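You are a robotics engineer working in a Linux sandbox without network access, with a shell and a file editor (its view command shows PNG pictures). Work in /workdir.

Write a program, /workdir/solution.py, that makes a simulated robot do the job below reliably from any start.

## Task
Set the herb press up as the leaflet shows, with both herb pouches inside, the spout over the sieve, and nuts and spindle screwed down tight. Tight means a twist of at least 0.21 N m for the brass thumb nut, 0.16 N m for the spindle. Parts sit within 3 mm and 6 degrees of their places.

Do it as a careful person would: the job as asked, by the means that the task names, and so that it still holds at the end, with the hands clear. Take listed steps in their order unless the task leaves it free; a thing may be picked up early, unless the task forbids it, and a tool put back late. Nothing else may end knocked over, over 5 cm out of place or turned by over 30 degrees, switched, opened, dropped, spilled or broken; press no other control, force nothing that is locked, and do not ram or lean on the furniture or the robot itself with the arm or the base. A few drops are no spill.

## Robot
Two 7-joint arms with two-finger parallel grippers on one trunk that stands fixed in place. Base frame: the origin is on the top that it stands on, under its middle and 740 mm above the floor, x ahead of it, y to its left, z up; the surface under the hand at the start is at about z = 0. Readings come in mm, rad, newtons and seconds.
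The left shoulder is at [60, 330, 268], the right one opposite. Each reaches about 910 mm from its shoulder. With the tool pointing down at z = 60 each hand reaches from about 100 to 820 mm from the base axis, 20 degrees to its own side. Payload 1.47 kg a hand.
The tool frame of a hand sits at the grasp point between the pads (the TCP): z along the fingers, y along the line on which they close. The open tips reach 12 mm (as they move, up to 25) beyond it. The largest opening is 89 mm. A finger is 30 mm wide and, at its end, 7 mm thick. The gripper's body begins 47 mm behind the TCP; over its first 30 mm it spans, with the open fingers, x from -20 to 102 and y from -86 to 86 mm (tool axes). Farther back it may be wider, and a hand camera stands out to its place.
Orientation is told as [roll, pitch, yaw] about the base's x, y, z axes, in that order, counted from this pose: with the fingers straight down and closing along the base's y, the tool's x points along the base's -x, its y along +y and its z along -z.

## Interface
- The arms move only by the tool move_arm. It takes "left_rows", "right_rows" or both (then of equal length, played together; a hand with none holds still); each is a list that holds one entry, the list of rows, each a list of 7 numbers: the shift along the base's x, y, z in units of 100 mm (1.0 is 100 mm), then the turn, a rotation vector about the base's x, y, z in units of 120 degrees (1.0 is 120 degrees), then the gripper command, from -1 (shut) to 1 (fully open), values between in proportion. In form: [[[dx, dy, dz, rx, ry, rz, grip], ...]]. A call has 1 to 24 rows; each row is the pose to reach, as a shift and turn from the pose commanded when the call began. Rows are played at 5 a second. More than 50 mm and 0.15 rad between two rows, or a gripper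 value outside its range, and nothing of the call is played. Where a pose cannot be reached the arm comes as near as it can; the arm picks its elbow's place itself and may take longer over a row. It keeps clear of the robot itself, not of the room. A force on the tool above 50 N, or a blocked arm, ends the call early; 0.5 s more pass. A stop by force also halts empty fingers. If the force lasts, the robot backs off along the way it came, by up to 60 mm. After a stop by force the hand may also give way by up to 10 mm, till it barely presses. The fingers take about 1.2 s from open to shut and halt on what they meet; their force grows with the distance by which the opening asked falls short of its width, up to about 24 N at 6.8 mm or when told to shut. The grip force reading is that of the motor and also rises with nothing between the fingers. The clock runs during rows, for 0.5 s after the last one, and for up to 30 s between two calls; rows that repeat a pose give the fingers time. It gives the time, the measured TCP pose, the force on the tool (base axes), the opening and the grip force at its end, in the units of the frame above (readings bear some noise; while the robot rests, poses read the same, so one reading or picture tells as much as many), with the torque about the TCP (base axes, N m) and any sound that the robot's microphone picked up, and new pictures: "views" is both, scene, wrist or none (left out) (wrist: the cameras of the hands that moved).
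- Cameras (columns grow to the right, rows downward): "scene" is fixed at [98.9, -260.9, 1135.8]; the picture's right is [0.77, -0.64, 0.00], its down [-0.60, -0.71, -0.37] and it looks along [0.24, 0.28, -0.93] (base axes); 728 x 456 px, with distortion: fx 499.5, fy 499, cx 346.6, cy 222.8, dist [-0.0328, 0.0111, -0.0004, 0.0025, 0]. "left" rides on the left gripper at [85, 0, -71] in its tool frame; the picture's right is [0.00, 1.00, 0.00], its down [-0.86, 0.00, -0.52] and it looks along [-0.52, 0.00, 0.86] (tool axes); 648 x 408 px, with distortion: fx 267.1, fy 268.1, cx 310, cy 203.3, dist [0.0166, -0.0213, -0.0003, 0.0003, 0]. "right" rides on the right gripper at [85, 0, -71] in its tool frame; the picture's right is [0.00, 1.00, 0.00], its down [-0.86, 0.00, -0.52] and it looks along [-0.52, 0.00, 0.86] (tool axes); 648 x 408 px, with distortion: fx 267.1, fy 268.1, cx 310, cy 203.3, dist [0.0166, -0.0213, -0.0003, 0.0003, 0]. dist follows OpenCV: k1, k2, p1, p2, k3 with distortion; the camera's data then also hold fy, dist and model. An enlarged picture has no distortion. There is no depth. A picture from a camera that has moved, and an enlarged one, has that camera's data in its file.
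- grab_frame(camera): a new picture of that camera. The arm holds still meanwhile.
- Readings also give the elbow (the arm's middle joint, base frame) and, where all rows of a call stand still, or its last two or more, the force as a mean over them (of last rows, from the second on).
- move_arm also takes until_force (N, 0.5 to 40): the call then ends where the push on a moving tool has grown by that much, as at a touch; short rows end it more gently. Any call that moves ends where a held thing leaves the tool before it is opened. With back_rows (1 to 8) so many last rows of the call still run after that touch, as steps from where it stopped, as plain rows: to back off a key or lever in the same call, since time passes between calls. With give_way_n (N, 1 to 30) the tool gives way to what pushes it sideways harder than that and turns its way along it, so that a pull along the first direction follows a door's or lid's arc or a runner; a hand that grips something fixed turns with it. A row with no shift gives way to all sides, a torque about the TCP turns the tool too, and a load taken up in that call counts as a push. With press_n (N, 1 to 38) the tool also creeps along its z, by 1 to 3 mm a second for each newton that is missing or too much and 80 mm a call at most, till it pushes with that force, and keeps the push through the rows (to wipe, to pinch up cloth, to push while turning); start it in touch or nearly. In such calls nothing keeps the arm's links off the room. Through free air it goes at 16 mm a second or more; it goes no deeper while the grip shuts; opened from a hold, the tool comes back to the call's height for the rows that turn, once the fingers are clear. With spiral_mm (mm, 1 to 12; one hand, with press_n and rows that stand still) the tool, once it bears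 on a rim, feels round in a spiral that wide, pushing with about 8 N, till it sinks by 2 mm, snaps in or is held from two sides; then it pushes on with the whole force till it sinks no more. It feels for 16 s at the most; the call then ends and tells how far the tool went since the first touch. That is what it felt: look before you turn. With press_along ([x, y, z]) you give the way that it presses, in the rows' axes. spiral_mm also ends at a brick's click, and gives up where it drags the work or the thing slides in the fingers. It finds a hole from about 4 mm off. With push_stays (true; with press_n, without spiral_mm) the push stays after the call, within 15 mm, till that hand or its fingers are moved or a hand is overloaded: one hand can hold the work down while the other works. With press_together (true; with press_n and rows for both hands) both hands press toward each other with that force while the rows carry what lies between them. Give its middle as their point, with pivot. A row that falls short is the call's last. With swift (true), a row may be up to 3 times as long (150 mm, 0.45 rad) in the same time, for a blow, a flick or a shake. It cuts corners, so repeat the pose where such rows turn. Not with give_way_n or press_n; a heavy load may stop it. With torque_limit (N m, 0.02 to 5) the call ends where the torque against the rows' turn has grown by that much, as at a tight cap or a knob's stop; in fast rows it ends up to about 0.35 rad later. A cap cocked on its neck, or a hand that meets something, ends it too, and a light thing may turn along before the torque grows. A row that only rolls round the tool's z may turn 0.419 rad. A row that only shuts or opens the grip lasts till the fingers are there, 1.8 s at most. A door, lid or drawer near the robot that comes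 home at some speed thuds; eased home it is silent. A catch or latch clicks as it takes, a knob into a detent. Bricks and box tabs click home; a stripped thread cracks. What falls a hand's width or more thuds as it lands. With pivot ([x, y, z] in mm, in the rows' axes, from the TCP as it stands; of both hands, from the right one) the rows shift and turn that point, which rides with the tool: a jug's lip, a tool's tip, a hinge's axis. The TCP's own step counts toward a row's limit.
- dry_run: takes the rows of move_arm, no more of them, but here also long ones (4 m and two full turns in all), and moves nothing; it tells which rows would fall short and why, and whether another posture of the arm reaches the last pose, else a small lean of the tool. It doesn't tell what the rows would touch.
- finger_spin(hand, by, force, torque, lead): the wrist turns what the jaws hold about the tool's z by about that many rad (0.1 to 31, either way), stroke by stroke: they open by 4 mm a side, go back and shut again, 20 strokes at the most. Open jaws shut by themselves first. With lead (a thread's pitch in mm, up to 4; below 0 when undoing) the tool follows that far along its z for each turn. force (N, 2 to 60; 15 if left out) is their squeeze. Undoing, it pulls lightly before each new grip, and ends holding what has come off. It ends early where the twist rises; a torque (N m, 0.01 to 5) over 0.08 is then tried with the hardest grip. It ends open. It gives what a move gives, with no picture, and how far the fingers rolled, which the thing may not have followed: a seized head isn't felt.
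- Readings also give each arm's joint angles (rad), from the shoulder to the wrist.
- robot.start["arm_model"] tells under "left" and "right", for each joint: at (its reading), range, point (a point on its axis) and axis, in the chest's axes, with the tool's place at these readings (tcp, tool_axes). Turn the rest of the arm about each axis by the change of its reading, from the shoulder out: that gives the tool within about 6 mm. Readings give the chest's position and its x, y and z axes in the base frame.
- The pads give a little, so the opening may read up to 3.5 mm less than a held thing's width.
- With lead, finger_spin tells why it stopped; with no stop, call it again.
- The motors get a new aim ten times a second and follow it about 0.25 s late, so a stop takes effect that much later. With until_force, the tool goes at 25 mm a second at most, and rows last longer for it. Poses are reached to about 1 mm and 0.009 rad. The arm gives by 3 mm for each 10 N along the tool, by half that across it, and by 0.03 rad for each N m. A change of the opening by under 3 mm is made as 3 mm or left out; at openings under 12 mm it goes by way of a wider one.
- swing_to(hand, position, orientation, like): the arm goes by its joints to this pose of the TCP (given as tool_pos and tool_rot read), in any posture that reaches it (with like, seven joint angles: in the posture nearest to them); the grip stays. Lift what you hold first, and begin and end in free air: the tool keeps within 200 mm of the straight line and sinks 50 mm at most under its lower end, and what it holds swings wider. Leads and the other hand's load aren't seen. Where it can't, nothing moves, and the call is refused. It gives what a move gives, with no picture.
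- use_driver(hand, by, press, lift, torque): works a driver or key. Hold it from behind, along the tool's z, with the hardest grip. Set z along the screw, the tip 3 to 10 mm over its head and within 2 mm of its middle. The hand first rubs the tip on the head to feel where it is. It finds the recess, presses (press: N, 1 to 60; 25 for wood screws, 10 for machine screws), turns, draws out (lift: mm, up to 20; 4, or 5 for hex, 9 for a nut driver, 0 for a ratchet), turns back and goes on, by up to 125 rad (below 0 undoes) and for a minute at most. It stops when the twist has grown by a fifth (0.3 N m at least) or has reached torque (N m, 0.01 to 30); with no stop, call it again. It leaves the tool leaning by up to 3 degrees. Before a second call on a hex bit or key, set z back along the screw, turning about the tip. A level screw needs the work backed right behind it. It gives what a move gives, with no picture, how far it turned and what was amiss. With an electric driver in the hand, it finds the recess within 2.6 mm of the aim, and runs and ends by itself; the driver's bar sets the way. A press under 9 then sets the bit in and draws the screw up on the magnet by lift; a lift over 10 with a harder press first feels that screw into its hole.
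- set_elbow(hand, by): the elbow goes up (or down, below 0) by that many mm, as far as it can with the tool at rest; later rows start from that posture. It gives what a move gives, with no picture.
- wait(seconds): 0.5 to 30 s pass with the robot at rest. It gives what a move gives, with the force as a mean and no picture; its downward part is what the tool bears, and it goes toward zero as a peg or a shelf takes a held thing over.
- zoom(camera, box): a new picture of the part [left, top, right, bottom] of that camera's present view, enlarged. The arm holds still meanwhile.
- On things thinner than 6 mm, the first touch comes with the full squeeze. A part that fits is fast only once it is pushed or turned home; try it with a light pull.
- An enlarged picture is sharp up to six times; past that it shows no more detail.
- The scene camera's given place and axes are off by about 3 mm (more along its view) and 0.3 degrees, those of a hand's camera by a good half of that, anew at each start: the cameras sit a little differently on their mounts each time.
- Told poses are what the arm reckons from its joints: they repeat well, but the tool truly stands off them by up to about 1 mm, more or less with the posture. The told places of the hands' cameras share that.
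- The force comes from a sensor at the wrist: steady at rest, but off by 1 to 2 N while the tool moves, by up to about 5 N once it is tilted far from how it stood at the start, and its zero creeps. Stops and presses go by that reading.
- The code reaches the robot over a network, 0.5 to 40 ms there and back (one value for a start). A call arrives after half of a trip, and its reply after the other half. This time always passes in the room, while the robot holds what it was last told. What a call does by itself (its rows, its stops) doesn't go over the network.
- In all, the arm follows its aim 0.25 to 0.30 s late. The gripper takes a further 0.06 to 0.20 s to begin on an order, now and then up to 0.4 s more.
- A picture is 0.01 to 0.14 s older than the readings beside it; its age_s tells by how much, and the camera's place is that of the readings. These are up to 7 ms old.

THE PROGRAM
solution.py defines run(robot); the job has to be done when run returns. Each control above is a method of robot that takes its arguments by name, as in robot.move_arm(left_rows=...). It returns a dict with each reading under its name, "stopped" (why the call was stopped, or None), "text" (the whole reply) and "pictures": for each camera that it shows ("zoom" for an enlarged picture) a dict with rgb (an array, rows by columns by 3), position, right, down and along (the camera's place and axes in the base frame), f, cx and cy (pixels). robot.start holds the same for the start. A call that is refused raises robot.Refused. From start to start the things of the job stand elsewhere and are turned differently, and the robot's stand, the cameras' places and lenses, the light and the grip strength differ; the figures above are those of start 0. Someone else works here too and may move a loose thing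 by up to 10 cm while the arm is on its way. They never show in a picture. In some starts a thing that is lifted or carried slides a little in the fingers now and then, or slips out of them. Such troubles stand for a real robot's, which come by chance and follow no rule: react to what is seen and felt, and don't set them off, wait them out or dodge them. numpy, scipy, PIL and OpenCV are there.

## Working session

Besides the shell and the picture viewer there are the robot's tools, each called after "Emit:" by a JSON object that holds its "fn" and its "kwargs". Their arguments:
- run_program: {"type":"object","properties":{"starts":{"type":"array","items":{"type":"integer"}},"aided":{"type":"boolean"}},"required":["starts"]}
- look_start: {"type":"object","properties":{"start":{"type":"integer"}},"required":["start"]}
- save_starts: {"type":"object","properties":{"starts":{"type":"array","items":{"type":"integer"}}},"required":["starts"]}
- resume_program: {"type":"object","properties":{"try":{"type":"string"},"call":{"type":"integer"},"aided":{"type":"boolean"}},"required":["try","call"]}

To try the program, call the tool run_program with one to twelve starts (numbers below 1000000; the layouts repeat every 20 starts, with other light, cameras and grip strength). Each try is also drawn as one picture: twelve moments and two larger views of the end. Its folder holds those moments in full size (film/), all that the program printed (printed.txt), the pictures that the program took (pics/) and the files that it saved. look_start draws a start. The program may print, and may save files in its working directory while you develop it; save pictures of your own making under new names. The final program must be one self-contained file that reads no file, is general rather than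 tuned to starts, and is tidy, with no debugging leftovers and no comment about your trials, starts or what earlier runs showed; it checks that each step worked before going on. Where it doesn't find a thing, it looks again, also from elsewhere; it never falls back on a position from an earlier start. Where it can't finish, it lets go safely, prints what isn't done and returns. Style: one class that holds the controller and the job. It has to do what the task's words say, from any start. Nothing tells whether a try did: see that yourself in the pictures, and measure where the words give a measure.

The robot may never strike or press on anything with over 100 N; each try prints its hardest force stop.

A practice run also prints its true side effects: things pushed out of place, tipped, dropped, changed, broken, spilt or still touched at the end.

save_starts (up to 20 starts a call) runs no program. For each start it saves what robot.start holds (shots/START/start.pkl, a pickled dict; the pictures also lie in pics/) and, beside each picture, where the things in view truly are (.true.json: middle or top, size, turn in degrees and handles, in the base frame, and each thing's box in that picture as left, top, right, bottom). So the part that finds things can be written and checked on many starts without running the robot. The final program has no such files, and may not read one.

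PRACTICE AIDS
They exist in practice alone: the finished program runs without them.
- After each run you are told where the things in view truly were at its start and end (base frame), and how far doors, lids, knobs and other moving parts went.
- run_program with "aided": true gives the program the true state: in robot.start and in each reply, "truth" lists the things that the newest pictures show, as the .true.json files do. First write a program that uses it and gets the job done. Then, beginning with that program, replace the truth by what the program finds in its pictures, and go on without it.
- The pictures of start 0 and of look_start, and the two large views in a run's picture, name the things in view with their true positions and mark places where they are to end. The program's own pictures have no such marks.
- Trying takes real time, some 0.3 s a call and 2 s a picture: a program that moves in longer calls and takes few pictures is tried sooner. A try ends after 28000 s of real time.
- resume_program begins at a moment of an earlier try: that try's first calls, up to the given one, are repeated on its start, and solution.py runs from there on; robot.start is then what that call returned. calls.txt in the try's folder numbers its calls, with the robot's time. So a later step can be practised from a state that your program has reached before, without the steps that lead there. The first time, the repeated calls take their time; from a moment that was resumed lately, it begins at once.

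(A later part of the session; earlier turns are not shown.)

Emit:
{"fn": "run_program", "kwargs": {"starts": [112,113,114,115,116,117,118,119,120,121,122,123]}}

```text
start 112: the program ran to its end; ended at 948 s after 522 calls; force stops 0; side effects: none; picture: runs/037_start112/film.png
truly, at the start (base frame, mm): white beaker middle [674.0, 48.0, 18.0], turned 86.0 degrees; red sieve middle [272.0, 204.0, 11.0], turned -32.0 degrees; drip pan middle [395.0, 99.0, 12.0], turned -83.0 degrees; drain disc middle [123.0, 148.0, 5.0], turned 127.0 degrees; perforated sleeve middle [524.0, 27.0, 31.0], turned 142.0 degrees; herb pouch middle [353.0, 275.0, 10.0], turned -149.0 degrees; herb pouch middle [612.0, 245.0, 10.0], turned 29.0 degrees; white plunger middle [284.0, -223.0, 18.0], turned -113.0 degrees; green crossbar middle [350.0, -317.0, 8.0], turned 17.0 degrees; brass thumb nut middle [486.0, -245.0, 38.0], turned 90.0 degrees; brass thumb nut middle [486.0, -295.0, 38.0], turned 90.0 degrees; spindle middle [486.0, -350.0, 48.0], turned 90.0 degrees; press frame middle [369.0, -60.0, 95.0], turned -90.0 degrees; press leaflet middle [648.0, -320.0, 133.0], turned -91.0 degrees
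truly, at the end (base frame, mm): white beaker middle [318.0, -61.0, 33.0], turned 46.0 degrees; red sieve middle [317.0, -62.0, 52.0], turned -12.0 degrees; drip pan middle [381.0, -60.0, 78.0], turned -90.0 degrees; drain disc middle [396.0, -60.0, 74.0], turned 87.0 degrees; perforated sleeve middle [397.0, -60.0, 101.0], turned 122.0 degrees; herb pouch middle [397.0, -60.0, 89.0], turned 177.0 degrees; herb pouch middle [397.0, -59.0, 109.0], turned 28.0 degrees; white plunger middle [397.0, -60.0, 137.0], turned -13.0 degrees; green crossbar middle [397.0, -60.0, 173.0], turned 90.0 degrees; brass thumb nut middle [396.0, -128.0, 189.0], turned 180.0 degrees; brass thumb nut middle [396.0, 8.0, 189.0], turned -32.0 degrees; spindle middle [397.0, -60.0, 200.0], turned 124.0 degrees; press leaflet middle [648.0, -320.0, 133.0], turned -91.0 degrees; stepped side middle [421.0, -689.0, 76.0], turned 0.0 degrees; blue header sign middle [491.0, -685.0, 47.0], turned -90.0 degrees; stepped side middle [351.0, -689.0, 76.0], turned 0.0 degrees
The herb press is set up and screwed down tight.

start 113: the program ran to its end; ended at 1108 s after 598 calls; force stops 0; side effects: none; picture: runs/037_start113/film.png
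truly, at the start (base frame, mm): white beaker middle [497.0, 112.0, 18.0], turned -66.0 degrees; red sieve middle [77.0, 153.0, 11.0], turned 121.0 degrees; drip pan middle [349.0, 250.0, 12.0], turned -40.0 degrees; drain disc middle [186.0, 443.0, 5.0], turned -142.0 degrees; perforated sleeve middle [513.0, 210.0, 31.0], turned -116.0 degrees; herb pouch middle [501.0, 335.0, 10.0], turned 165.0 degrees; herb pouch middle [441.0, 410.0, 10.0], turned -32.0 degrees; white plunger middle [165.0, 165.0, 18.0], turned -27.0 degrees; green crossbar middle [266.0, -263.0, 8.0], turned 3.0 degrees; brass thumb nut middle [436.0, -145.0, 38.0], turned 90.0 degrees; brass thumb nut middle [436.0, -195.0, 38.0], turned 90.0 degrees; spindle middle [322.0, -147.0, 23.0], turned -9.0 degrees; press leaflet middle [584.0, -222.0, 133.0], turned -94.0 degrees; press frame middle [319.0, 40.0, 95.0], turned -90.0 degrees
truly, at the end (base frame, mm): white beaker middle [267.0, 40.0, 33.0], turned -126.0 degrees; red sieve middle [268.0, 40.0, 52.0], turned 179.0 degrees; drip pan middle [330.0, 40.0, 78.0], turned -90.0 degrees; drain disc middle [347.0, 41.0, 74.0], turned 58.0 degrees; perforated sleeve middle [346.0, 40.0, 101.0], turned -135.0 degrees; herb pouch middle [346.0, 40.0, 109.0], turned 155.0 degrees; herb pouch middle [345.0, 40.0, 89.0], turned 180.0 degrees; white plunger middle [346.0, 41.0, 137.0], turned -5.0 degrees; green crossbar middle [346.0, 40.0, 173.0], turned -90.0 degrees; brass thumb nut middle [346.0, 108.0, 189.0], turned -40.0 degrees; brass thumb nut middle [346.0, -28.0, 189.0], turned -1.0 degrees; spindle middle [346.0, 40.0, 200.0], turned 143.0 degrees; press leaflet middle [584.0, -222.0, 133.0], turned -94.0 degrees; press frame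 middle [318.0, 40.0, 95.0], turned -90.0 degrees
sieve: it is no longer where it was
pouch 1: the left arm was stopped in row 6 (left hand): the held thing left the tool; the commanded pose is now the measured one
pouch 2: the left arm was stopped in row 8 (left hand): the held thing left the tool; the commanded pose is now the measured one
The herb press is set up and screwed down tight.

start 114: the program ran to its end; ended at 1012 s after 522 calls; force stops 0; side effects: none; picture: runs/037_start114/film.png
truly, at the start (base frame, mm): white beaker middle [255.0, 230.0, 18.0], turned -109.0 degrees; red sieve middle [164.0, -18.0, 11.0], turned 168.0 degrees; drip pan middle [362.0, 171.0, 12.0], turned -10.0 degrees; drain disc middle [486.0, 253.0, 5.0], turned 63.0 degrees; perforated sleeve middle [583.0, -34.0, 31.0], turned -24.0 degrees; herb pouch middle [563.0, 127.0, 10.0], turned -142.0 degrees; herb pouch middle [515.0, 342.0, 10.0], turned -99.0 degrees; white plunger middle [285.0, -255.0, 18.0], turned -1.0 degrees; green crossbar middle [400.0, -320.0, 8.0], turned 100.0 degrees; brass thumb nut middle [486.0, -245.0, 38.0], turned 90.0 degrees; brass thumb nut middle [486.0, -295.0, 38.0], turned 90.0 degrees; spindle middle [483.0, -500.0, 23.0], turned -105.0 degrees; press frame middle [369.0, -60.0, 95.0], turned -90.0 degrees; press leaflet middle [643.0, -325.0, 133.0], turned -89.0 degrees
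truly, at the end (base frame, mm): white beaker middle [318.0, -60.0, 33.0], turned 31.0 degrees; red sieve middle [318.0, -61.0, 52.0], turned 128.0 degrees; drip pan middle [381.0, -60.0, 78.0], turned -91.0 degrees; drain disc middle [397.0, -60.0, 74.0], turned 64.0 degrees; perforated sleeve middle [397.0, -60.0, 101.0], turned -44.0 degrees; herb pouch middle [395.0, -60.0, 109.0], turned -161.0 degrees; herb pouch middle [394.0, -60.0, 89.0], turned -158.0 degrees; white plunger middle [397.0, -59.0, 137.0], turned 19.0 degrees; green crossbar middle [396.0, -61.0, 173.0], turned 90.0 degrees; brass thumb nut middle [396.0, 8.0, 189.0], turned -26.0 degrees; brass thumb nut middle [396.0, -128.0, 189.0], turned 6.0 degrees; spindle middle [396.0, -61.0, 200.0], turned -57.0 degrees; press frame middle [369.0, -60.0, 95.0], turned -90.0 degrees; press leaflet middle [643.0, -325.0, 133.0], turned -89.0 degrees
The herb press is set up and screwed down tight.

start 115: the program ran to its end; ended at 546 s after 349 calls; force stops 0; side effects: none; picture: runs/037_start115/film.png
truly, at the start (base frame, mm): white beaker middle [380.0, 74.0, 18.0], turned 63.0 degrees; red sieve middle [577.0, -64.0, 11.0], turned 178.0 degrees; drip pan middle [482.0, 247.0, 12.0], turned 75.0 degrees; drain disc middle [248.0, 286.0, 5.0], turned 83.0 degrees; perforated sleeve middle [502.0, -55.0, 31.0], turned -99.0 degrees; herb pouch middle [449.0, 128.0, 10.0], turned -88.0 degrees; herb pouch middle [275.0, 63.0, 10.0], turned 95.0 degrees; white plunger middle [172.0, -178.0, 18.0], turned -76.0 degrees; green crossbar middle [233.0, -422.0, 8.0], turned 70.0 degrees; brass thumb nut middle [436.0, -295.0, 38.0], turned 90.0 degrees; brass thumb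 nut middle [436.0, -345.0, 38.0], turned 90.0 degrees; spindle middle [358.0, -293.0, 23.0], turned 137.0 degrees; press frame middle [319.0, -110.0, 95.0], turned -90.0 degrees; press leaflet middle [599.0, -378.0, 133.0], turned -90.0 degrees
truly, at the end (base frame, mm): white beaker middle [267.0, -110.0, 33.0], turned -177.0 degrees; red sieve middle [268.0, -110.0, 52.0], turned 178.0 degrees; drip pan middle [330.0, -110.0, 78.0], turned -90.0 degrees; drain disc middle [346.0, -111.0, 74.0], turned 23.0 degrees; perforated sleeve middle [346.0, -110.0, 101.0], turned -119.0 degrees; herb pouch middle [346.0, -110.0, 89.0], turned -122.0 degrees; herb pouch middle [346.0, -110.0, 109.0], turned 17.0 degrees; white plunger middle [346.0, -111.0, 137.0], turned 164.0 degrees; green crossbar middle [187.0, -379.0, 8.0], turned 68.0 degrees; brass thumb nut middle [436.0, -295.0, 38.0], turned 90.0 degrees; brass thumb nut middle [436.0, -345.0, 38.0], turned 90.0 degrees; spindle middle [358.0, -293.0, 23.0], turned 137.0 degrees; press frame middle [319.0, -110.0, 95.0], turned -90.0 degrees; stepped side middle [301.0, -739.0, 76.0], turned 0.0 degrees; yellow price strip middle [241.0, -735.0, 22.0], turned -90.0 degrees; stepped side middle [371.0, -739.0, 76.0], turned 0.0 degrees
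crossbar: it is no longer where it was
crossbar: the fingers do not get down round it
crossbar: the fingers do not get down round it
crossbar: the fingers do not get down round it
crossbar: the fingers do not get down round it
crossbar: the fingers do not get down round it
crossbar: the fingers do not get down round it
crossbar: the fingers do not get down round it
Not done: crossbar, nut 1, nut 2, spindle (the fingers do not get down round it)

start 116: the program ran to its end; ended at 1097 s after 575 calls; force stops 0; side effects: none; picture: runs/037_start116/film.png
truly, at the start (base frame, mm): white beaker middle [196.0, 42.0, 18.0], turned -81.0 degrees; red sieve middle [201.0, 214.0, 11.0], turned 144.0 degrees; drip pan middle [359.0, 393.0, 12.0], turned -173.0 degrees; drain disc middle [231.0, -113.0, 5.0], turned 179.0 degrees; perforated sleeve middle [558.0, 257.0, 31.0], turned -90.0 degrees; herb pouch middle [545.0, 33.0, 10.0], turned 38.0 degrees; herb pouch middle [466.0, 116.0, 10.0], turned -18.0 degrees; white plunger middle [263.0, -232.0, 18.0], turned 176.0 degrees; green crossbar middle [401.0, -361.0, 8.0], turned 80.0 degrees; brass thumb nut middle [486.0, -245.0, 38.0], turned 90.0 degrees; brass thumb nut middle [486.0, -295.0, 38.0], turned 90.0 degrees; spindle middle [505.0, -389.0, 19.0], turned -58.0 degrees; press frame middle [369.0, -60.0, 95.0], turned -90.0 degrees; press leaflet middle [637.0, -330.0, 133.0], turned -90.0 degrees
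truly, at the end (base frame, mm): white beaker middle [317.0, -60.0, 33.0], turned 40.0 degrees; red sieve middle [317.0, -61.0, 52.0], turned 124.0 degrees; drip pan middle [379.0, -59.0, 78.0], turned -90.0 degrees; drain disc middle [395.0, -58.0, 74.0], turned -102.0 degrees; perforated sleeve middle [395.0, -60.0, 101.0], turned -133.0 degrees; herb pouch middle [395.0, -60.0, 109.0], turned 54.0 degrees; herb pouch middle [396.0, -60.0, 89.0], turned -53.0 degrees; white plunger middle [396.0, -60.0, 137.0], turned 176.0 degrees; green crossbar middle [396.0, -59.0, 173.0], turned 90.0 degrees; brass thumb nut middle [396.0, 8.0, 189.0], turned -25.0 degrees; brass thumb nut middle [396.0, -128.0, 189.0], turned -174.0 degrees; spindle middle [396.0, -59.0, 200.0], turned -117.0 degrees; press frame middle [368.0, -60.0, 95.0], turned -90.0 degrees; press leaflet middle [637.0, -330.0, 133.0], turned -90.0 degrees
sleeve: it slipped while it was lifted
The herb press is set up and screwed down tight.

start 117: the program ran to its end; ended at 1353 s after 681 calls; force stops 0; side effects: none; picture: runs/037_start117/film.png
truly, at the start (base frame, mm): white beaker middle [377.0, 293.0, 18.0], turned 54.0 degrees; red sieve middle [117.0, 209.0, 11.0], turned 119.0 degrees; drip pan middle [354.0, 120.0, 12.0], turned -25.0 degrees; drain disc middle [510.0, 158.0, 5.0], turned -36.0 degrees; perforated sleeve middle [476.0, 48.0, 31.0], turned 67.0 degrees; herb pouch middle [461.0, -135.0, 10.0], turned -41.0 degrees; herb pouch middle [182.0, -32.0, 10.0], turned -30.0 degrees; white plunger middle [177.0, -414.0, 18.0], turned 22.0 degrees; green crossbar middle [315.0, -382.0, 8.0], turned 96.0 degrees; brass thumb nut middle [436.0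, -295.0, 38.0], turned 90.0 degrees; brass thumb nut middle [436.0, -345.0, 38.0], turned 81.0 degrees; spindle middle [420.0, -446.0, 23.0], turned 36.0 degrees; press frame middle [319.0, -110.0, 95.0], turned -90.0 degrees; press leaflet middle [593.0, -417.0, 133.0], turned -89.0 degrees
truly, at the end (base frame, mm): white beaker middle [268.0, -109.0, 33.0], turned -106.0 degrees; red sieve middle [267.0, -109.0, 52.0], turned 119.0 degrees; drip pan middle [331.0, -109.0, 78.0], turned -91.0 degrees; drain disc middle [346.0, -109.0, 74.0], turned 5.0 degrees; perforated sleeve middle [346.0, -109.0, 101.0], turned 64.0 degrees; herb pouch middle [345.0, -109.0, 89.0], turned 58.0 degrees; herb pouch middle [345.0, -110.0, 109.0], turned 6.0 degrees; white plunger middle [346.0, -108.0, 137.0], turned 142.0 degrees; green crossbar middle [346.0, -110.0, 173.0], turned 90.0 degrees; brass thumb nut middle [346.0, -178.0, 189.0], turned 148.0 degrees; brass thumb nut middle [346.0, -42.0, 189.0], turned 102.0 degrees; spindle middle [346.0, -110.0, 200.0], turned 64.0 degrees; press leaflet middle [593.0, -417.0, 133.0], turned -89.0 degrees; press frame middle [319.0, -110.0, 95.0], turned -90.0 degrees
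nut 1: the right arm was stopped in row 8 (right hand): the held thing left the tool; the commanded pose is now the measured one
spindle: it slipped while it was lifted
The herb press is set up and screwed down tight.

start 118: the program ran to its end; ended at 1172 s after 649 calls; force stops 0; side effects: none; picture: runs/037_start118/film.png
truly, at the start (base frame, mm): white beaker middle [190.0, 116.0, 18.0], turned -2.0 degrees; red sieve middle [258.0, 195.0, 11.0], turned -23.0 degrees; drip pan middle [416.0, 162.0, 12.0], turned -96.0 degrees; drain disc middle [117.0, -14.0, 5.0], turned 25.0 degrees; perforated sleeve middle [597.0, -15.0, 31.0], turned -172.0 degrees; herb pouch middle [542.0, 79.0, 10.0], turned 150.0 degrees; herb pouch middle [657.0, 122.0, 10.0], turned 19.0 degrees; white plunger middle [352.0, -399.0, 18.0], turned -85.0 degrees; green crossbar middle [256.0, -240.0, 8.0], turned 21.0 degrees; brass thumb nut middle [486.0, -245.0, 38.0], turned 90.0 degrees; brass thumb nut middle [486.0, -295.0, 38.0], turned 90.0 degrees; spindle middle [423.0, -301.0, 23.0], turned -62.0 degrees; press frame middle [369.0, -60.0, 95.0], turned -90.0 degrees; press leaflet middle [621.0, -332.0, 133.0], turned -88.0 degrees
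truly, at the end (base frame, mm): white beaker middle [318.0, -59.0, 33.0], turned -162.0 degrees; red sieve middle [317.0, -60.0, 52.0], turned -75.0 degrees; drip pan middle [380.0, -60.0, 78.0], turned -89.0 degrees; perforated sleeve middle [395.0, -60.0, 101.0], turned -172.0 degrees; herb pouch middle [396.0, -61.0, 109.0], turned 146.0 degrees; herb pouch middle [395.0, -59.0, 89.0], turned -29.0 degrees; white plunger middle [395.0, -61.0, 137.0], turned -45.0 degrees; green crossbar middle [396.0, -60.0, 173.0], turned -90.0 degrees; brass thumb nut middle [396.0, 8.0, 189.0], turned 35.0 degrees; brass thumb nut middle [396.0, -128.0, 189.0], turned 132.0 degrees; spindle middle [396.0, -60.0, 200.0], turned 4.0 degrees; press leaflet middle [621.0, -332.0, 133.0], turned -88.0 degrees; blue header sign middle [491.0, -685.0, 47.0], turned -90.0 degrees; stepped side middle [421.0, -689.0, 76.0], turned 0.0 degrees; stepped side middle [351.0, -689.0, 76.0], turned 0.0 degrees; press frame middle [368.0, -60.0, 95.0], turned -90.0 degrees
sieve: it slipped while it was lifted
pan: the fingers do not get down round it
pan: it is no longer where it was
pouch 1: it slipped while it was lifted
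pouch 1: it slipped while it was lifted
crossbar: it slipped while it was lifted
The herb press is set up and screwed down tight.

start 119: the program ran to its end; ended at 1163 s after 612 calls; force stops 0; side effects: none; picture: runs/037_start119/film.png
truly, at the start (base frame, mm): white beaker middle [134.0, -110.0, 18.0], turned -121.0 degrees; red sieve middle [253.0, 215.0, 11.0], turned 75.0 degrees; drip pan middle [244.0, 91.0, 12.0], turned -85.0 degrees; drain disc middle [374.0, 249.0, 5.0], turned 151.0 degrees; perforated sleeve middle [408.0, 84.0, 31.0], turned -63.0 degrees; herb pouch middle [517.0, 100.0, 10.0], turned 0.0 degrees; herb pouch middle [100.0, 115.0, 10.0], turned -100.0 degrees; white plunger middle [186.0, -323.0, 18.0], turned -77.0 degrees; green crossbar middle [351.0, -390.0, 8.0], turned -88.0 degrees; brass thumb nut middle [436.0, -295.0, 38.0], turned 90.0 degrees; brass thumb nut middle [436.0, -345.0, 38.0], turned 90.0 degrees; spindle middle [431.0, -435.0, 23.0], turned -88.0 degrees; press frame middle [319.0, -110.0, 95.0], turned -90.0 degrees; press leaflet middle [591.0, -359.0, 133.0], turned -91.0 degrees
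truly, at the end (base frame, mm): white beaker middle [267.0, -109.0, 33.0], turned -139.0 degrees; red sieve middle [267.0, -110.0, 52.0], turned 55.0 degrees; drip pan middle [330.0, -110.0, 78.0], turned -91.0 degrees; drain disc middle [346.0, -110.0, 74.0], turned 91.0 degrees; perforated sleeve middle [346.0, -109.0, 101.0], turned -104.0 degrees; herb pouch middle [346.0, -110.0, 89.0], turned 2.0 degrees; white plunger middle [346.0, -109.0, 137.0], turned -57.0 degrees; green crossbar middle [346.0, -109.0, 173.0], turned 90.0 degrees; brass thumb nut middle [346.0, -42.0, 189.0], turned 2.0 degrees; brass thumb nut middle [346.0, -178.0, 189.0], turned 153.0 degrees; spindle middle [346.0, -109.0, 200.0], turned -116.0 degrees; press leaflet middle [591.0, -359.0, 133.0], turned -91.0 degrees; press frame middle [318.0, -110.0, 95.0], turned -90.0 degrees
beaker: it is no longer where it was
The herb press is set up and screwed down tight.

start 120: the program ran to its end; ended at 1135 s after 606 calls; force stops 0; side effects: none; picture: runs/037_start120/film.png
truly, at the start (base frame, mm): white beaker middle [112.0, 159.0, 18.0], turned -20.0 degrees; red sieve middle [225.0, 249.0, 11.0], turned 23.0 degrees; drip pan middle [423.0, 173.0, 12.0], turned 94.0 degrees; drain disc middle [538.0, 318.0, 5.0], turned 109.0 degrees; perforated sleeve middle [607.0, 117.0, 31.0], turned -89.0 degrees; herb pouch middle [401.0, 357.0, 10.0], turned 32.0 degrees; herb pouch middle [533.0, 46.0, 10.0], turned -164.0 degrees; white plunger middle [89.0, -164.0, 18.0], turned 125.0 degrees; green crossbar middle [363.0, -290.0, 8.0], turned 53.0 degrees; brass thumb nut middle [486.0, -245.0, 38.0], turned 90.0 degrees; brass thumb nut middle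 [486.0, -295.0, 38.0], turned 90.0 degrees; spindle middle [500.0, -27.0, 23.0], turned -57.0 degrees; press frame middle [369.0, -60.0, 95.0], turned -90.0 degrees; press leaflet middle [637.0, -318.0, 133.0], turned -92.0 degrees
truly, at the end (base frame, mm): white beaker middle [318.0, -60.0, 33.0], turned 161.0 degrees; red sieve middle [318.0, -61.0, 52.0], turned -16.0 degrees; drip pan middle [381.0, -60.0, 78.0], turned -88.0 degrees; drain disc middle [396.0, -59.0, 74.0], turned 28.0 degrees; perforated sleeve middle [396.0, -60.0, 101.0], turned -130.0 degrees; herb pouch middle [397.0, -61.0, 109.0], turned -10.0 degrees; herb pouch middle [397.0, -61.0, 89.0], turned 160.0 degrees; white plunger middle [397.0, -60.0, 137.0], turned -175.0 degrees; green crossbar middle [397.0, -60.0, 173.0], turned 90.0 degrees; brass thumb nut middle [396.0, -128.0, 189.0], turned -24.0 degrees; brass thumb nut middle [396.0, 8.0, 189.0], turned 125.0 degrees; spindle middle [397.0, -60.0, 200.0], turned -176.0 degrees; press frame middle [369.0, -60.0, 95.0], turned -90.0 degrees; press leaflet middle [637.0, -318.0, 133.0], turned -92.0 degrees
The herb press is set up and screwed down tight.

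start 121: the program ran to its end; ended at 1086 s after 556 calls; force stops 0; side effects: none; picture: runs/037_start121/film.png
truly, at the start (base frame, mm): white beaker middle [159.0, 146.0, 18.0], turned -92.0 degrees; red sieve middle [301.0, 346.0, 11.0], turned 172.0 degrees; drip pan middle [294.0, 218.0, 12.0], turned -80.0 degrees; drain disc middle [553.0, 293.0, 5.0], turned 156.0 degrees; perforated sleeve middle [527.0, 143.0, 31.0], turned 39.0 degrees; herb pouch middle [495.0, 40.0, 10.0], turned -134.0 degrees; herb pouch middle [417.0, 297.0, 10.0], turned 33.0 degrees; white plunger middle [155.0, -201.0, 18.0], turned -110.0 degrees; green crossbar middle [342.0, -181.0, 8.0], turned 88.0 degrees; brass thumb nut middle [436.0, -145.0, 38.0], turned 90.0 degrees; brass thumb nut middle [436.0, -195.0, 38.0], turned 90.0 degrees; spindle middle [249.0, -138.0, 23.0], turned 129.0 degrees; press frame middle [319.0, 40.0, 95.0], turned -90.0 degrees; press leaflet middle [587.0, -268.0, 133.0], turned -88.0 degrees
truly, at the end (base frame, mm): white beaker middle [267.0, 39.0, 33.0], turned -133.0 degrees; red sieve middle [267.0, 39.0, 52.0], turned 132.0 degrees; drip pan middle [330.0, 40.0, 78.0], turned -90.0 degrees; drain disc middle [346.0, 40.0, 74.0], turned 97.0 degrees; perforated sleeve middle [346.0, 40.0, 101.0], turned 20.0 degrees; herb pouch middle [347.0, 40.0, 109.0], turned -135.0 degrees; herb pouch middle [346.0, 40.0, 89.0], turned -33.0 degrees; white plunger middle [346.0, 41.0, 137.0], turned 11.0 degrees; green crossbar middle [347.0, 41.0, 173.0], turned 90.0 degrees; brass thumb nut middle [346.0, 108.0, 189.0], turned 118.0 degrees; brass thumb nut middle [346.0, -28.0, 189.0], turned -180.0 degrees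; spindle middle [347.0, 41.0, 200.0], turned 44.0 degrees; blue header sign middle [441.0, -585.0, 47.0], turned -90.0 degrees; stepped side middle [371.0, -589.0, 76.0], turned 0.0 degrees; stepped side middle [301.0, -589.0, 76.0], turned 0.0 degrees; press leaflet middle [587.0, -268.0, 133.0], turned -88.0 degrees
The herb press is set up and screwed down tight.

start 122: the program ran to its end; ended at 1365 s after 727 calls; force stops 0; side effects: none; picture: runs/037_start122/film.png
truly, at the start (base frame, mm): white beaker middle [224.0, 173.0, 18.0], turned -175.0 degrees; red sieve middle [342.0, 89.0, 11.0], turned -22.0 degrees; drip pan middle [584.0, -2.0, 12.0], turned 128.0 degrees; drain disc middle [119.0, 213.0, 5.0], turned -108.0 degrees; perforated sleeve middle [607.0, 131.0, 31.0], turned 3.0 degrees; herb pouch middle [180.0, 58.0, 10.0], turned 101.0 degrees; herb pouch middle [479.0, 139.0, 10.0], turned 57.0 degrees; white plunger middle [233.0, -198.0, 18.0], turned 96.0 degrees; green crossbar middle [329.0, -270.0, 8.0], turned 96.0 degrees; brass thumb nut middle [486.0, -245.0, 38.0], turned 90.0 degrees; brass thumb nut middle [486.0, -295.0, 38.0], turned 90.0 degrees; spindle middle [432.0, -462.0, 23.0], turned 67.0 degrees; press frame middle [369.0, -60.0, 95.0], turned -90.0 degrees; press leaflet middle [642.0, -352.0, 133.0], turned -89.0 degrees
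truly, at the end (base frame, mm): white beaker middle [318.0, -59.0, 33.0], turned -34.0 degrees; red sieve middle [318.0, -59.0, 52.0], turned 38.0 degrees; drip pan middle [380.0, -60.0, 78.0], turned -90.0 degrees; drain disc middle [397.0, -59.0, 74.0], turned -72.0 degrees; perforated sleeve middle [397.0, -60.0, 101.0], turned -17.0 degrees; herb pouch middle [395.0, -61.0, 109.0], turned 84.0 degrees; herb pouch middle [397.0, -59.0, 89.0], turned 23.0 degrees; white plunger middle [397.0, -61.0, 137.0], turned 36.0 degrees; green crossbar middle [396.0, -61.0, 173.0], turned 90.0 degrees; brass thumb nut middle [396.0, -128.0, 189.0], turned 179.0 degrees; brass thumb nut middle [396.0, 8.0, 189.0], turned -49.0 degrees; spindle middle [396.0, -61.0, 200.0], turned -176.0 degrees; press frame middle [368.0, -60.0, 95.0], turned -90.0 degrees; press leaflet middle [642.0, -352.0, 133.0], turned -89.0 degrees
beaker: the right arm was stopped in row 5 (right hand): the held thing left the tool; the commanded pose is now the measured one
beaker: it does not sit right
disc: it slipped while it was lifted
disc: it is no longer where it was
nut 2: it slipped while it was lifted
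The herb press is set up and screwed down tight.

start 123: the program ran to its end; ended at 1148 s after 613 calls; force stops 0; side effects: none; picture: runs/037_start123/film.png
truly, at the start (base frame, mm): white beaker middle [192.0, 52.0, 18.0], turned 31.0 degrees; red sieve middle [595.0, 523.0, 11.0], turned -76.0 degrees; drip pan middle [121.0, 536.0, 12.0], turned 141.0 degrees; drain disc middle [351.0, 618.0, 5.0], turned 140.0 degrees; perforated sleeve middle [441.0, 404.0, 31.0], turned 117.0 degrees; herb pouch middle [628.0, 343.0, 10.0], turned -124.0 degrees; herb pouch middle [548.0, 276.0, 10.0], turned 128.0 degrees; white plunger middle [206.0, 373.0, 18.0], turned -174.0 degrees; green crossbar middle [317.0, 6.0, 8.0], turned 67.0 degrees; brass thumb nut middle [486.0, 55.0, 38.0], turned 90.0 degrees; brass thumb nut middle [485.0, -42.0, 38.0], turned 95.0 degrees; spindle middle [473.0, -126.0, 23.0], turned -39.0 degrees; press frame middle [369.0, 240.0, 95.0], turned -90.0 degrees; press leaflet middle [637.0, -30.0, 133.0], turned -90.0 degrees
truly, at the end (base frame, mm): white beaker middle [317.0, 240.0, 33.0], turned -129.0 degrees; red sieve middle [318.0, 240.0, 52.0], turned -136.0 degrees; drip pan middle [380.0, 240.0, 78.0], turned -89.0 degrees; drain disc middle [395.0, 240.0, 74.0], turned 79.0 degrees; perforated sleeve middle [396.0, 240.0, 101.0], turned 117.0 degrees; herb pouch middle [396.0, 240.0, 109.0], turned -156.0 degrees; herb pouch middle [396.0, 238.0, 89.0], turned 92.0 degrees; white plunger middle [396.0, 240.0, 137.0], turned -173.0 degrees; green crossbar middle [396.0, 240.0, 173.0], turned 90.0 degrees; brass thumb nut middle [396.0, 308.0, 189.0], turned 142.0 degrees; brass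 thumb nut middle [396.0, 172.0, 189.0], turned 167.0 degrees; spindle middle [396.0, 240.0, 200.0], turned 125.0 degrees; display plinth middle [366.0, -670.0, 10.0], turned -90.0 degrees; sealed spray middle [501.0, -830.0, 39.0], turned -90.0 degrees; blue header sign middle [491.0, -385.0, 47.0], turned -90.0 degrees; orange balm jar middle [431.0, -840.0, 17.0], turned 130.0 degrees
pouch 2: the left arm was stopped in row 7 (left hand): the held thing left the tool; the commanded pose is now the measured one
pouch 2: the left arm was stopped in row 6 (left hand): the held thing left the tool; the commanded pose is now the measured one
pouch 2: it does not sit right
The herb press is set up and screwed down tight.
```

```bash
cd /workdir; ls runs/037_start115; ls runs/037_start115/pics | tail -30; tail -95 runs/037_start115/calls.txt | cut -c1-330
```

```text
calls.txt
film
film.png
pics
printed.txt
solution.py
322_zoom.json
322_zoom.png
329_zoom.json
329_zoom.png
332_zoom.json
332_zoom.png
334_zoom.json
334_zoom.png
337_zoom.json
337_zoom.png
339_zoom.json
339_zoom.png
342_zoom.json
342_zoom.png
343_zoom.json
343_zoom.png
350_zoom.json
350_zoom.png
356_zoom.json
356_zoom.png
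362_zoom.json
362_zoom.png
369_zoom.json
369_zoom.png
375_zoom.json
375_zoom.png
382_zoom.json
382_zoom.png
388_zoom.json
388_zoom.png
255 388.6 s move_arm
256 389.8 s swing_to
257 392.1 s move_arm
258 393.2 s swing_to
259 394.3 s move_arm
260 394.3 s zoom
261 395.4 s move_arm
262 396.9 s move_arm
263 402.2 s move_arm
264 403.6 s move_arm
265 404.9 s move_arm
266 406.7 s swing_to
267 407.9 s move_arm
268 407.9 s zoom
269 408.9 s move_arm
270 412.8 s move_arm
271 412.8 s zoom
272 414.4 s move_arm
273 415.9 s move_arm
274 417.7 s move_arm
275 419.2 s move_arm
276 420.9 s move_arm
277 421.9 s move_arm
278 421.9 s zoom
279 422.9 s move_arm
280 424.5 s move_arm
281 428.5 s move_arm
282 429.8 s move_arm
283 431.1 s move_arm
284 431.1 s zoom
285 433.3 s swing_to
286 434.7 s swing_to
287 436.1 s swing_to
288 437.4 s swing_to
289 438.6 s swing_to
290 440.0 s move_arm
291 440.0 s zoom
292 441.0 s move_arm
293 444.9 s move_arm
294 444.9 s zoom
295 446.5 s move_arm
296 446.6 s zoom
297 448.8 s swing_to
298 448.8 s zoom
299 452.0 s swing_to
300 452.0 s zoom
301 455.3 s swing_to
302 458.3 s swing_to
303 458.3 s zoom
304 464.2 s zoom
305 468.6 s swing_to
306 471.2 s swing_to
307 473.7 s swing_to
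308 475.1 s swing_to
309 476.2 s move_arm
310 476.2 s zoom
311 477.2 s move_arm
312 479.8 s move_arm
313 482.4 s move_arm
314 485.8 s swing_to
315 487.0 s move_arm
316 487.0 s zoom
317 488.0 s move_arm
318 490.5 s move_arm
319 493.2 s move_arm
320 496.5 s swing_to
321 497.4 s move_arm
322 497.4 s zoom
323 498.4 s move_arm
324 500.9 s move_arm
325 503.6 s move_arm
326 507.1 s swing_to
327 508.0 s move_arm
328 508.0 s zoom
329 509.0 s move_arm
330 511.6 s move_arm
331 514.2 s move_arm
332 517.8 s swing_to
333 518.7 s move_arm
334 518.7 s zoom
335 519.7 s move_arm
336 522.3 s move_arm
337 524.9 s move_arm
338 528.3 s swing_to
339 529.2 s move_arm
340 529.2 s zoom
341 530.3 s move_arm
342 532.8 s move_arm
343 535.5 s move_arm
344 539.3 s swing_to
345 540.2 s move_arm
346 540.2 s zoom
347 541.2 s move_arm
348 543.8 s move_arm
349 546.5 s move_arm
```

View /workdir/runs/037_start115/film.png

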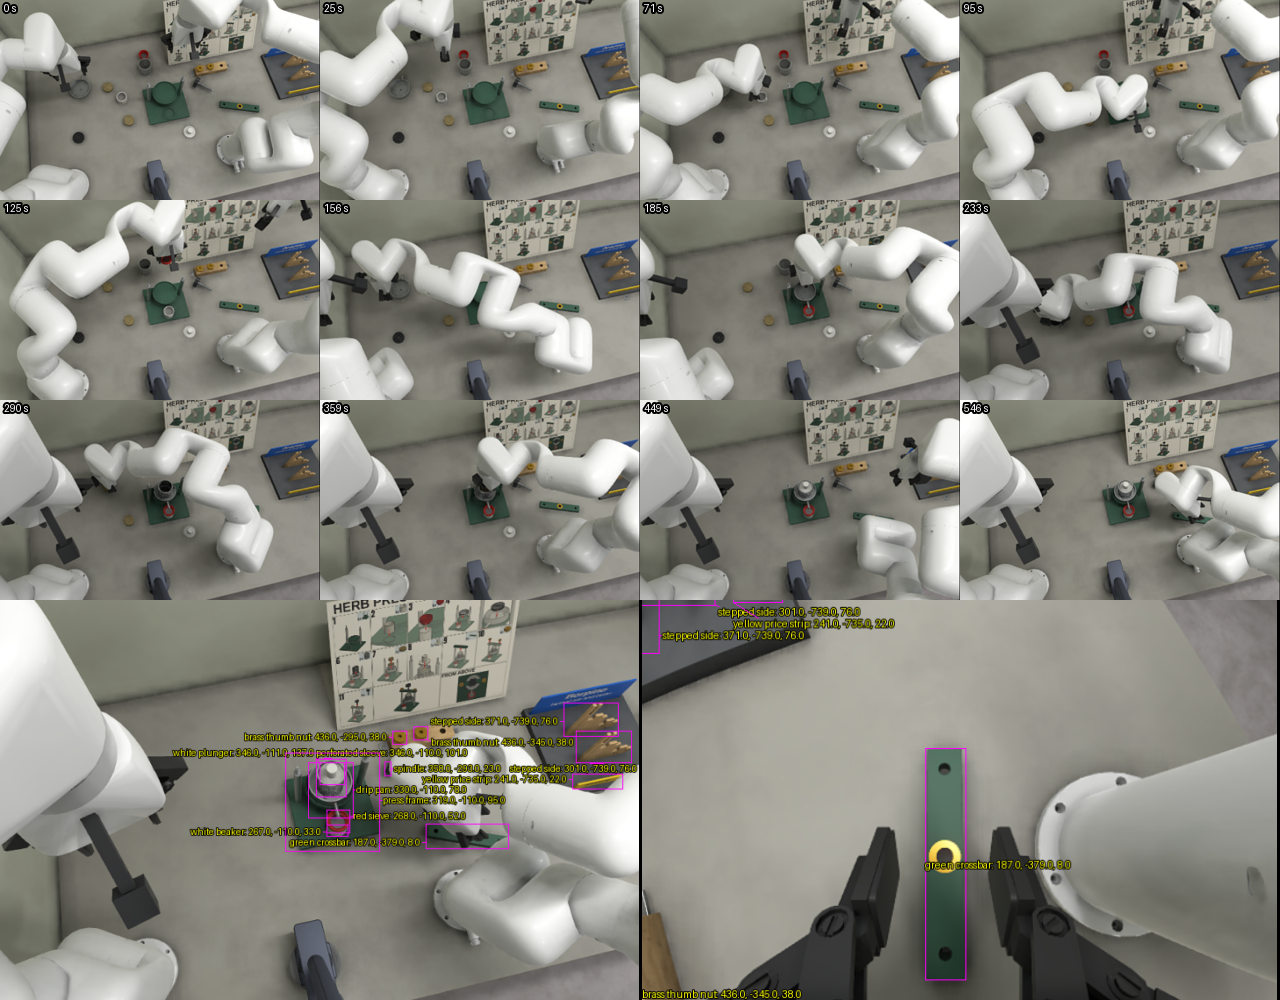

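```bash
cd /workdir; cat dev/tail_common.py; cat dev/t_rec.py; cat src/14_steps.py
```

```text
# ---- dev only
import time, pickle, json, traceback
np.set_printoptions(precision=2, suppress=True, linewidth=200)
T0=time.time()
def dump(name,obj): pickle.dump(obj,open(name+'.pkl','wb'))
KEPT=[]; LOG=[]
def _trace(self,*a):
    a=list(a)
    if a and isinstance(a[-1],dict): a[-1]=str(a[-1].get('stopped'))[:160]
    LOG.append(f"{self.reading['t']:.0f} "+' '.join(str(x) for x in a))
    open('log.txt','a').write(LOG[-1]+'\n')
def _keep(self,tag,shot,what):
    if tag=='snap':
        shot.index=len(KEPT)
        KEPT.append(dict(pic=what,tool=shot.tool,w=self.opening(shot.hand),hand=shot.hand,mount=self.mount[shot.hand].copy(),items=[],truth=self.reading.get('truth'),t=self.reading['t'],places=dict(self.places),held=self.held and dict(vars(self.held),place=self.held.place.copy())))
        _trace(self,'  [shot',shot.index,']')
    else:
        KEPT[shot.index]['items']+=what; KEPT[shot.index]['mount']=np.linalg.inv(shot.told)@shot.camera
HerbPress.trace=_trace; HerbPress.keep=_keep
def save_state(self,tag):
    import os
    if not os.path.exists('state_'+tag+'.pkl'): dump('state_'+tag,dict({k:v for k,v in vars(self).items() if k!='robot'},reading={k:v for k,v in self.reading.items() if k!='pictures'}))
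def resumed(robot):
    import glob
    for f in sorted(glob.glob('/workdir/runs/*/state_*.pkl'),reverse=True):
        S=pickle.load(open(f,'rb'))
        if 'reading' in S and abs(S['reading']['t']-robot.start['t'])<0.3 and np.allclose(S['reading']['left_tool_pos']+S['reading']['right_tool_pos'],robot.start['left_tool_pos']+robot.start['right_tool_pos'],atol=0.6):
            self=HerbPress.__new__(HerbPress); vars(self).update(S); self.robot=robot; self.reading=robot.start
            for n,P in list(self.places.items()): self.note(n,P)
            print('resumed',f); return self
    raise SystemExit('no state')
def truly(self,*words):
    r=self.call('grab_frame',camera='scene')
    return [(t['name'],t['centre'],t.get('tilt'),t.get('yaw')) for t in r.get('truth',[]) if any(w in t['name'] for w in words)]
def probe(self,hand,name):
    """turn in small steps and read the twist"""
    self.set_opening(hand,0); self.call('wait',seconds=0.5); out=[(self.opening(hand),self.reading[hand+'_moment'][2])]; z0=self.reading[hand+'_moment'][2]
    for k in range(8):
        self.play(hand,[((0,0,0),(0,0,-0.012))]*3); out.append(round(self.reading[hand+'_moment'][2],3))
        if abs(self.reading[hand+'_moment'][2])>0.32: break
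    self.trace('   probe',out,self.force(hand))
HerbPress.probe=probe
_install=HerbPress.install
def install(self,name):
    save_state(self,name); return _install(self,name)
HerbPress.install=install
_tighten=HerbPress.tighten
def tighten(self,name):
    save_state(self,'tighten '+name); return _tighten(self,name)
HerbPress.tighten=tighten
class Timeout(BaseException): pass
_call=HerbPress.call
def call(self,name,**a):
    if time.time()-T1[0]>LIMIT: raise Timeout()
    return _call(self,name,**a)
HerbPress.call=call; T1=[0]; LIMIT=520
def run(robot):
    import glob,re,builtins; pr=builtins.print; out=['']
    globals()['print']=lambda *a: out.append(' '.join(map(str,a)))
    t=robot.start['t']; T1[0]=time.time()
    hits=[(abs(int(m[1])-t),f,m[2]) for f in glob.glob('/workdir/runs/0[23][47]_*/log.txt') for m in re.finditer(r'^(\d+) DROP ((?:pouch|nut) \d|\w+)',open(f).read(),re.M) if abs(int(m[1])-t)<2]
    def fits(f,name):
        c=[l.split() for l in open(f.replace('log.txt','calls.txt'))]
        return any(len(x)>3 and x[0].isdigit() and x[3]=='wait' and abs(float(x[1])-t)<0.06 for x in c)
    _,f,name=min(h for h in hits if fits(*h[1:]))
    S=pickle.load(open(f.replace('log.txt',f'state_{name}.pkl'),'rb'))
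    self=HerbPress.__new__(HerbPress); vars(self).update(S); self.robot=robot; self.reading=robot.start
    for n,P in list(self.places.items()): self.note(n,P)
    self.aim={h:self.tool(h) for h in HANDS}; self.grip={h:float(np.clip(2*self.opening(h)/FULL_OPENING-1,-1,1)) for h in HANDS}
    h=min(HANDS,key=lambda h: self.opening(h)+1e-2*self.tool(h)[2,3]) if name!='sleeve' else 'left'
    h=min(HANDS,key=lambda h: abs(self.opening(h)-8-HOLDS[kind_of(name)].width))
    self.forget(name); self.last_seen[name]=self.tool(h)[:3,3]; self.trace('resume',f,name,h)
    try:
        self.persist(self.install,name,tries=5)
        out.append('installed')
    except Timeout: out.append('TIMEOUT')
    except Exception as e: out.append(traceback.format_exc()[-300:])
    dump('kept',KEPT); pr(out[-6:],round(time.time()-T0))


def at(x, y, z, yaw=0.0):
    return pose(yawed(yaw), (x, y, z))


def twists(count):
    return [at(0, 0, 0, 2 * np.pi * k / count) for k in range(count)]


# How parts are held: the width between the fingers, how far over the part's foot their tips stay, by how much
# they open to let go, and in how many ways round its axis the part is the same to them.
HOLDS = {kind: Rec(width=width, tip=tip, release=release, twists=twists(count))
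         for kind, (width, tip, release, count) in {
             "beaker": (44, 17, 11, 18), "sieve": (46.8, 10.5, 11, 18), "pan": (5, 11.2, 11, 1),
             "disc": (49, 4, 4.5, 18), "sleeve": (58, 38, 11, 18), "pouch": (46.2, 9, 11, 18),
             "plunger": (22, 19, 11, 18), "crossbar": (28, 2.5, 11, 2), "nut": (29.4, 4.5, 11, 18),
             "spindle": (46, 71, 14, 6)}.items()}


# Where a part can be gripped when it does not stand: heights on its axis, each with the part's width there.
WAISTS = {"beaker": ((18, 44), (9, 44), (27, 44)), "sieve": ((15, 46.8), (11.5, 46.8)), "pan": ((5.8, 8),),
          "disc": ((4.5, 49), (1, 49), (7, 49)), "sleeve": ((31, 58), (45, 58), (17, 58)), "pouch": ((10, 46.2),),
          "plunger": ((25, 22), (31, 22), (4, 50)), "crossbar": ((8, 28),),
          "nut": ((10.5, 29.4), (7.5, 29.4), (13.5, 29.4)), "spindle": ((79, 50), (49, 11))}

# The pan is turned over by its spout and the crossbar by one end, not about their own axes.
HANDLES = {"pan": [at(67.6, 0, 0, yaw) for yaw in (0, np.pi)],
           "crossbar": [at(0, 45, 0, yaw) for yaw in (np.pi / 2, -np.pi / 2)]}


def upright_grasps(kind, tilts=(0.0,)):
    """Grasps on a part that stands upright, with the tool leaning by the tilts about the closing line."""
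    hold, grasps = HOLDS[kind], []
    if kind == "pan":
        spots = [at(0, 0, 0, a) @ at(0, side, 0) for a in np.arange(0, 6.2, np.pi / 8) for side in (44, -44)]
        spots = [spot for spot in spots if spot[0, 3] < 30]
    else:
        spots = [at(0, 0, 0, np.pi / 2 if kind == "crossbar" else 0)]
    for spot, tilt in itertools.product(spots, tilts):
        corner = 0 if kind == "pan" else np.clip(45 * tilt, -9, 9)     # leaning fingers grip near their lower corner
        edge = pose(turn([0, tilt, 0]), (hold.tip + (15 - abs(corner)) * abs(np.sin(tilt))) * UP)
        tool = spot @ edge @ pose(DOWNWARD, (-corner, 0, tip_reach(hold.width)))
        grasps.append(Rec(tool=tool, width=hold.width, cost=6 * abs(tilt)))
    return grasps


def slant_grasp(height, width, slant, cost, depth=10.0, corner=0.0):
    """A grasp across a round part, the fingers pointing by the slant away from its foot.

    That height of the part's axis lies so deep between the pads, and so far from their middle toward a corner.
    """
    tool = pose(turn([0, slant, 0]), height * UP) @ pose(DOWNWARD, (0, 0, 0)) @ at(-corner, 0, depth - tip_reach(width))
    return Rec(tool=tool, width=width, cost=cost)


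def pinches(height, width, short, rolls):
    """Grasps across a flat part's faces, from its edge, with the tips so far short of its axis."""
    return [Rec(tool=at(0, 0, height, roll) @ pose(turn([0, -np.pi / 2, 0]), (short + tip_reach(width), 0, 0))
                @ at(0, 0, 0, side), width=width, cost=1.5 + abs(roll))
            for roll in rolls for side in (np.pi / 2, -np.pi / 2)]


# The lying spindle is stood up by its knob's rim. Where the rim has no room beside it, it is pinched by its faces,
# and so is the crossbar when it lies on its side.
KNOB_GRASPS = [slant_grasp(*WAISTS["spindle"][0], side * slant, rank + 2 * (side > 0))
               for rank, slant in enumerate((0.8, 1.0, 0.6, 1.2)) for side in (1, -1)]
PINCHES = {"spindle": pinches(79, 15, 9, (0, 0.3, -0.3)), "crossbar": pinches(8, 16, 5, (0,))}


@functools.cache
def turning_grasps(kind):
    """All slanting grasps that leave a part free of the hand's body; the less firm, the higher their cost."""
    grasps = []
    for (rank, (height, width)), (depth, corner), handle in itertools.product(
            enumerate(WAISTS[kind]), ((10, 0), (8, 7), (8, -7), (5, 10), (5, -10)), HANDLES.get(kind, [np.eye(4)])):
        for slant in np.radians(np.arange(-170, 180, 10)):
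            top_heavy = kind == "spindle" and rank > 0
            grasp = slant_grasp(height, width, slant, 0.5 * rank + 0.02 * corner ** 2 + 7 * top_heavy, depth, corner)
            grasp.tool = handle @ grasp.tool
            points = apply(grasp.tool, np.vstack(hand_points(round(width + 6))))
            if min(distance_to(solid, points).min() for solid in SHAPES[kind].solids) > 2:
                grasps.append(grasp)
    return grasps + PINCHES.get(kind, [])


def roomy_grasps(kind, place, solids):
    """The slanting grasps for which the open fingers find room beside a part that lies among the solids."""
    def fits(tool, width):
        points = apply(tool, np.vstack(hand_points(round(width + 8))))
        return from_above(tool, width) and all(distance_to(solid, points).min() > 2 for solid in solids)

    return [grasp for grasp in turning_grasps(kind)
            if any(fits(place @ twist @ grasp.tool, grasp.width) for twist in twists_of(kind, place))]


def grasps_between(kind, grasps, place, rest):
    """For each width of the part, the best of the grasps with which it can be taken and laid down in that rest."""
    ends = [[end @ twist for twist in twists_of(kind, end)[:2]] for end in (place, rest)]

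    def cost(grasp):
        tools = [[way @ grasp.tool for way in end] for end in ends]
        return grasp.cost + sum(min([(np.pi - lean(tool)) ** 2 for tool in end if from_above(tool, grasp.width)],
                                    default=np.inf) for end in tools)

    grasps = sorted((grasp for grasp in grasps if cost(grasp) < np.inf), key=cost)
    widths = dict.fromkeys(grasp.width for grasp in grasps)
    return [[grasp for grasp in grasps if grasp.width == width][:10] for width in widths]


# Leans in which parts are let go: the tilt, by how many quarters they are rolled first, and the gap under them.
LEANS = {"pan": [(0.3, 0, 4), (0.8, 0, 1), (1.0, 0, 1), (1.15, 0, 1)], "disc": [(0.3, 1, 4), (1.2, 1, 20)],
         "crossbar": [(0.3, 1, 4), (0.78, 0, 1), (0.8, 1, 1), (1.0, 1, 1), (1.15, 1, 1)]}


def landings(kind):
    """The ways to lay a part down, the nearest to its usual one first. From a lean it settles upright."""
    shape = SHAPES[kind]
    if kind == "spindle":
        return shape.rests[:1]
    leans = [shifted(tipped(shape.bounds, shape.middle, tilt, np.pi / 2 * quarters), gap * UP)
             for tilt, quarters, gap in LEANS.get(kind, [(0.3, 1, 4)])]
    return shape.rests[:1] + leans + [shifted(rest, 4 * UP) for rest in shape.rests[1:]]


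def from_above(tool, width):
    """Whether the hand at this pose points down rather than sideways and stays off the bench."""
    heights = [points @ tool[2, :3] + tool[2, 3] for points in hand_points(round(width))]
    return lean(tool) > 1.9 and min(map(np.min, heights[:4])) > 1 and min(map(np.min, heights[4:])) > 4


def twists_of(kind, place):
    """The turns about its axis in which a part can be gripped.

    A lying one is gripped with the fingers side by side, a leaning one also with one finger somewhat higher.
    """
    if abs(place[2, 2]) > 0.98 or kind in HANDLES:
        return HOLDS[kind].twists
    return [at(0, 0, 0, np.arctan2(place[2, 1], place[2, 0]) + skew + half)
            for skew in ((0, 0.65, -0.65) if abs(place[2, 2]) > 0.7 else (0,)) for half in (0, np.pi)]


def make_step(seat, mouth, slack, support, ways=18, drop=0.0, aside=0.0, base="frame", thread=None):
    """Where a part goes, from the base, in so many ways round its axis.

    Its foot meets the support at the height of the mouth. It is let go drop over its seat, or up to slack higher.
    While its seat is sighted it waits aside by so much.
    """
    return Rec(seat=seat, seats=[seat @ twist for twist in twists(ways)], depth=mouth - seat[2, 3] - drop,
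               slack=slack, support=support, drop=drop, aside=aside, base=base, thread=thread)


# A thread's pitch, the twist to tighten it with, and from what height over its seat the part may begin to bear.
NUT_THREAD = Rec(pitch=1.25, torque=0.28, bears=0.8)
SPINDLE_THREAD = Rec(pitch=4.0, torque=0.23, bears=3.0)

# Sideways shifts with which a part is tried on its seat.
PECKS = np.array([np.zeros(3)] + [yawed(k * np.pi / 3)[0] for k in (0, 3, 1, 4, 2, 5)])
HOVER = 24.0
STEPS = {
    "beaker": make_step(at(BEAKER_X, 0, 14.5), 18, 1.8, "frame", aside=-15),
    "sieve": make_step(at(BEAKER_X, 0, 41), 50.5, 3, "beaker", aside=-15),
    "pan": make_step(at(0, 0, 65.2, np.pi), 69, 2.2, "frame", ways=1),
    "disc": make_step(at(0, 0, 69.2), 75.5, 1.8, "pan", drop=2.6),
    "sleeve": make_step(at(0, 0, 69.5), 78.5, 3, "disc"),
    "pouch 1": make_step(at(0, 0, 78.6), 131.5, 2, "sleeve", drop=47),
    "pouch 2": make_step(at(0, 0, 98.6), 131.5, 2, "sleeve", drop=27),
    "plunger": make_step(at(0, 0, 118.6), 131.5, 5, "sleeve"),
    "crossbar": make_step(at(0, 0, 165), 190, 2.5, "frame", ways=2, aside=45),
    "nut 1": make_step(at(0, -POST_Y, 181), 190, 3, "frame", drop=7, thread=NUT_THREAD),
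    "nut 2": make_step(at(0, POST_Y, 181), 190, 3, "frame", drop=7, thread=NUT_THREAD),
    "spindle": make_step(at(0, 0, 156), 183, 6, "crossbar", drop=21, thread=SPINDLE_THREAD),
}
INTO_HOLE = make_step(at(0, 0, 4), 30, 8, "block", base="block")
```

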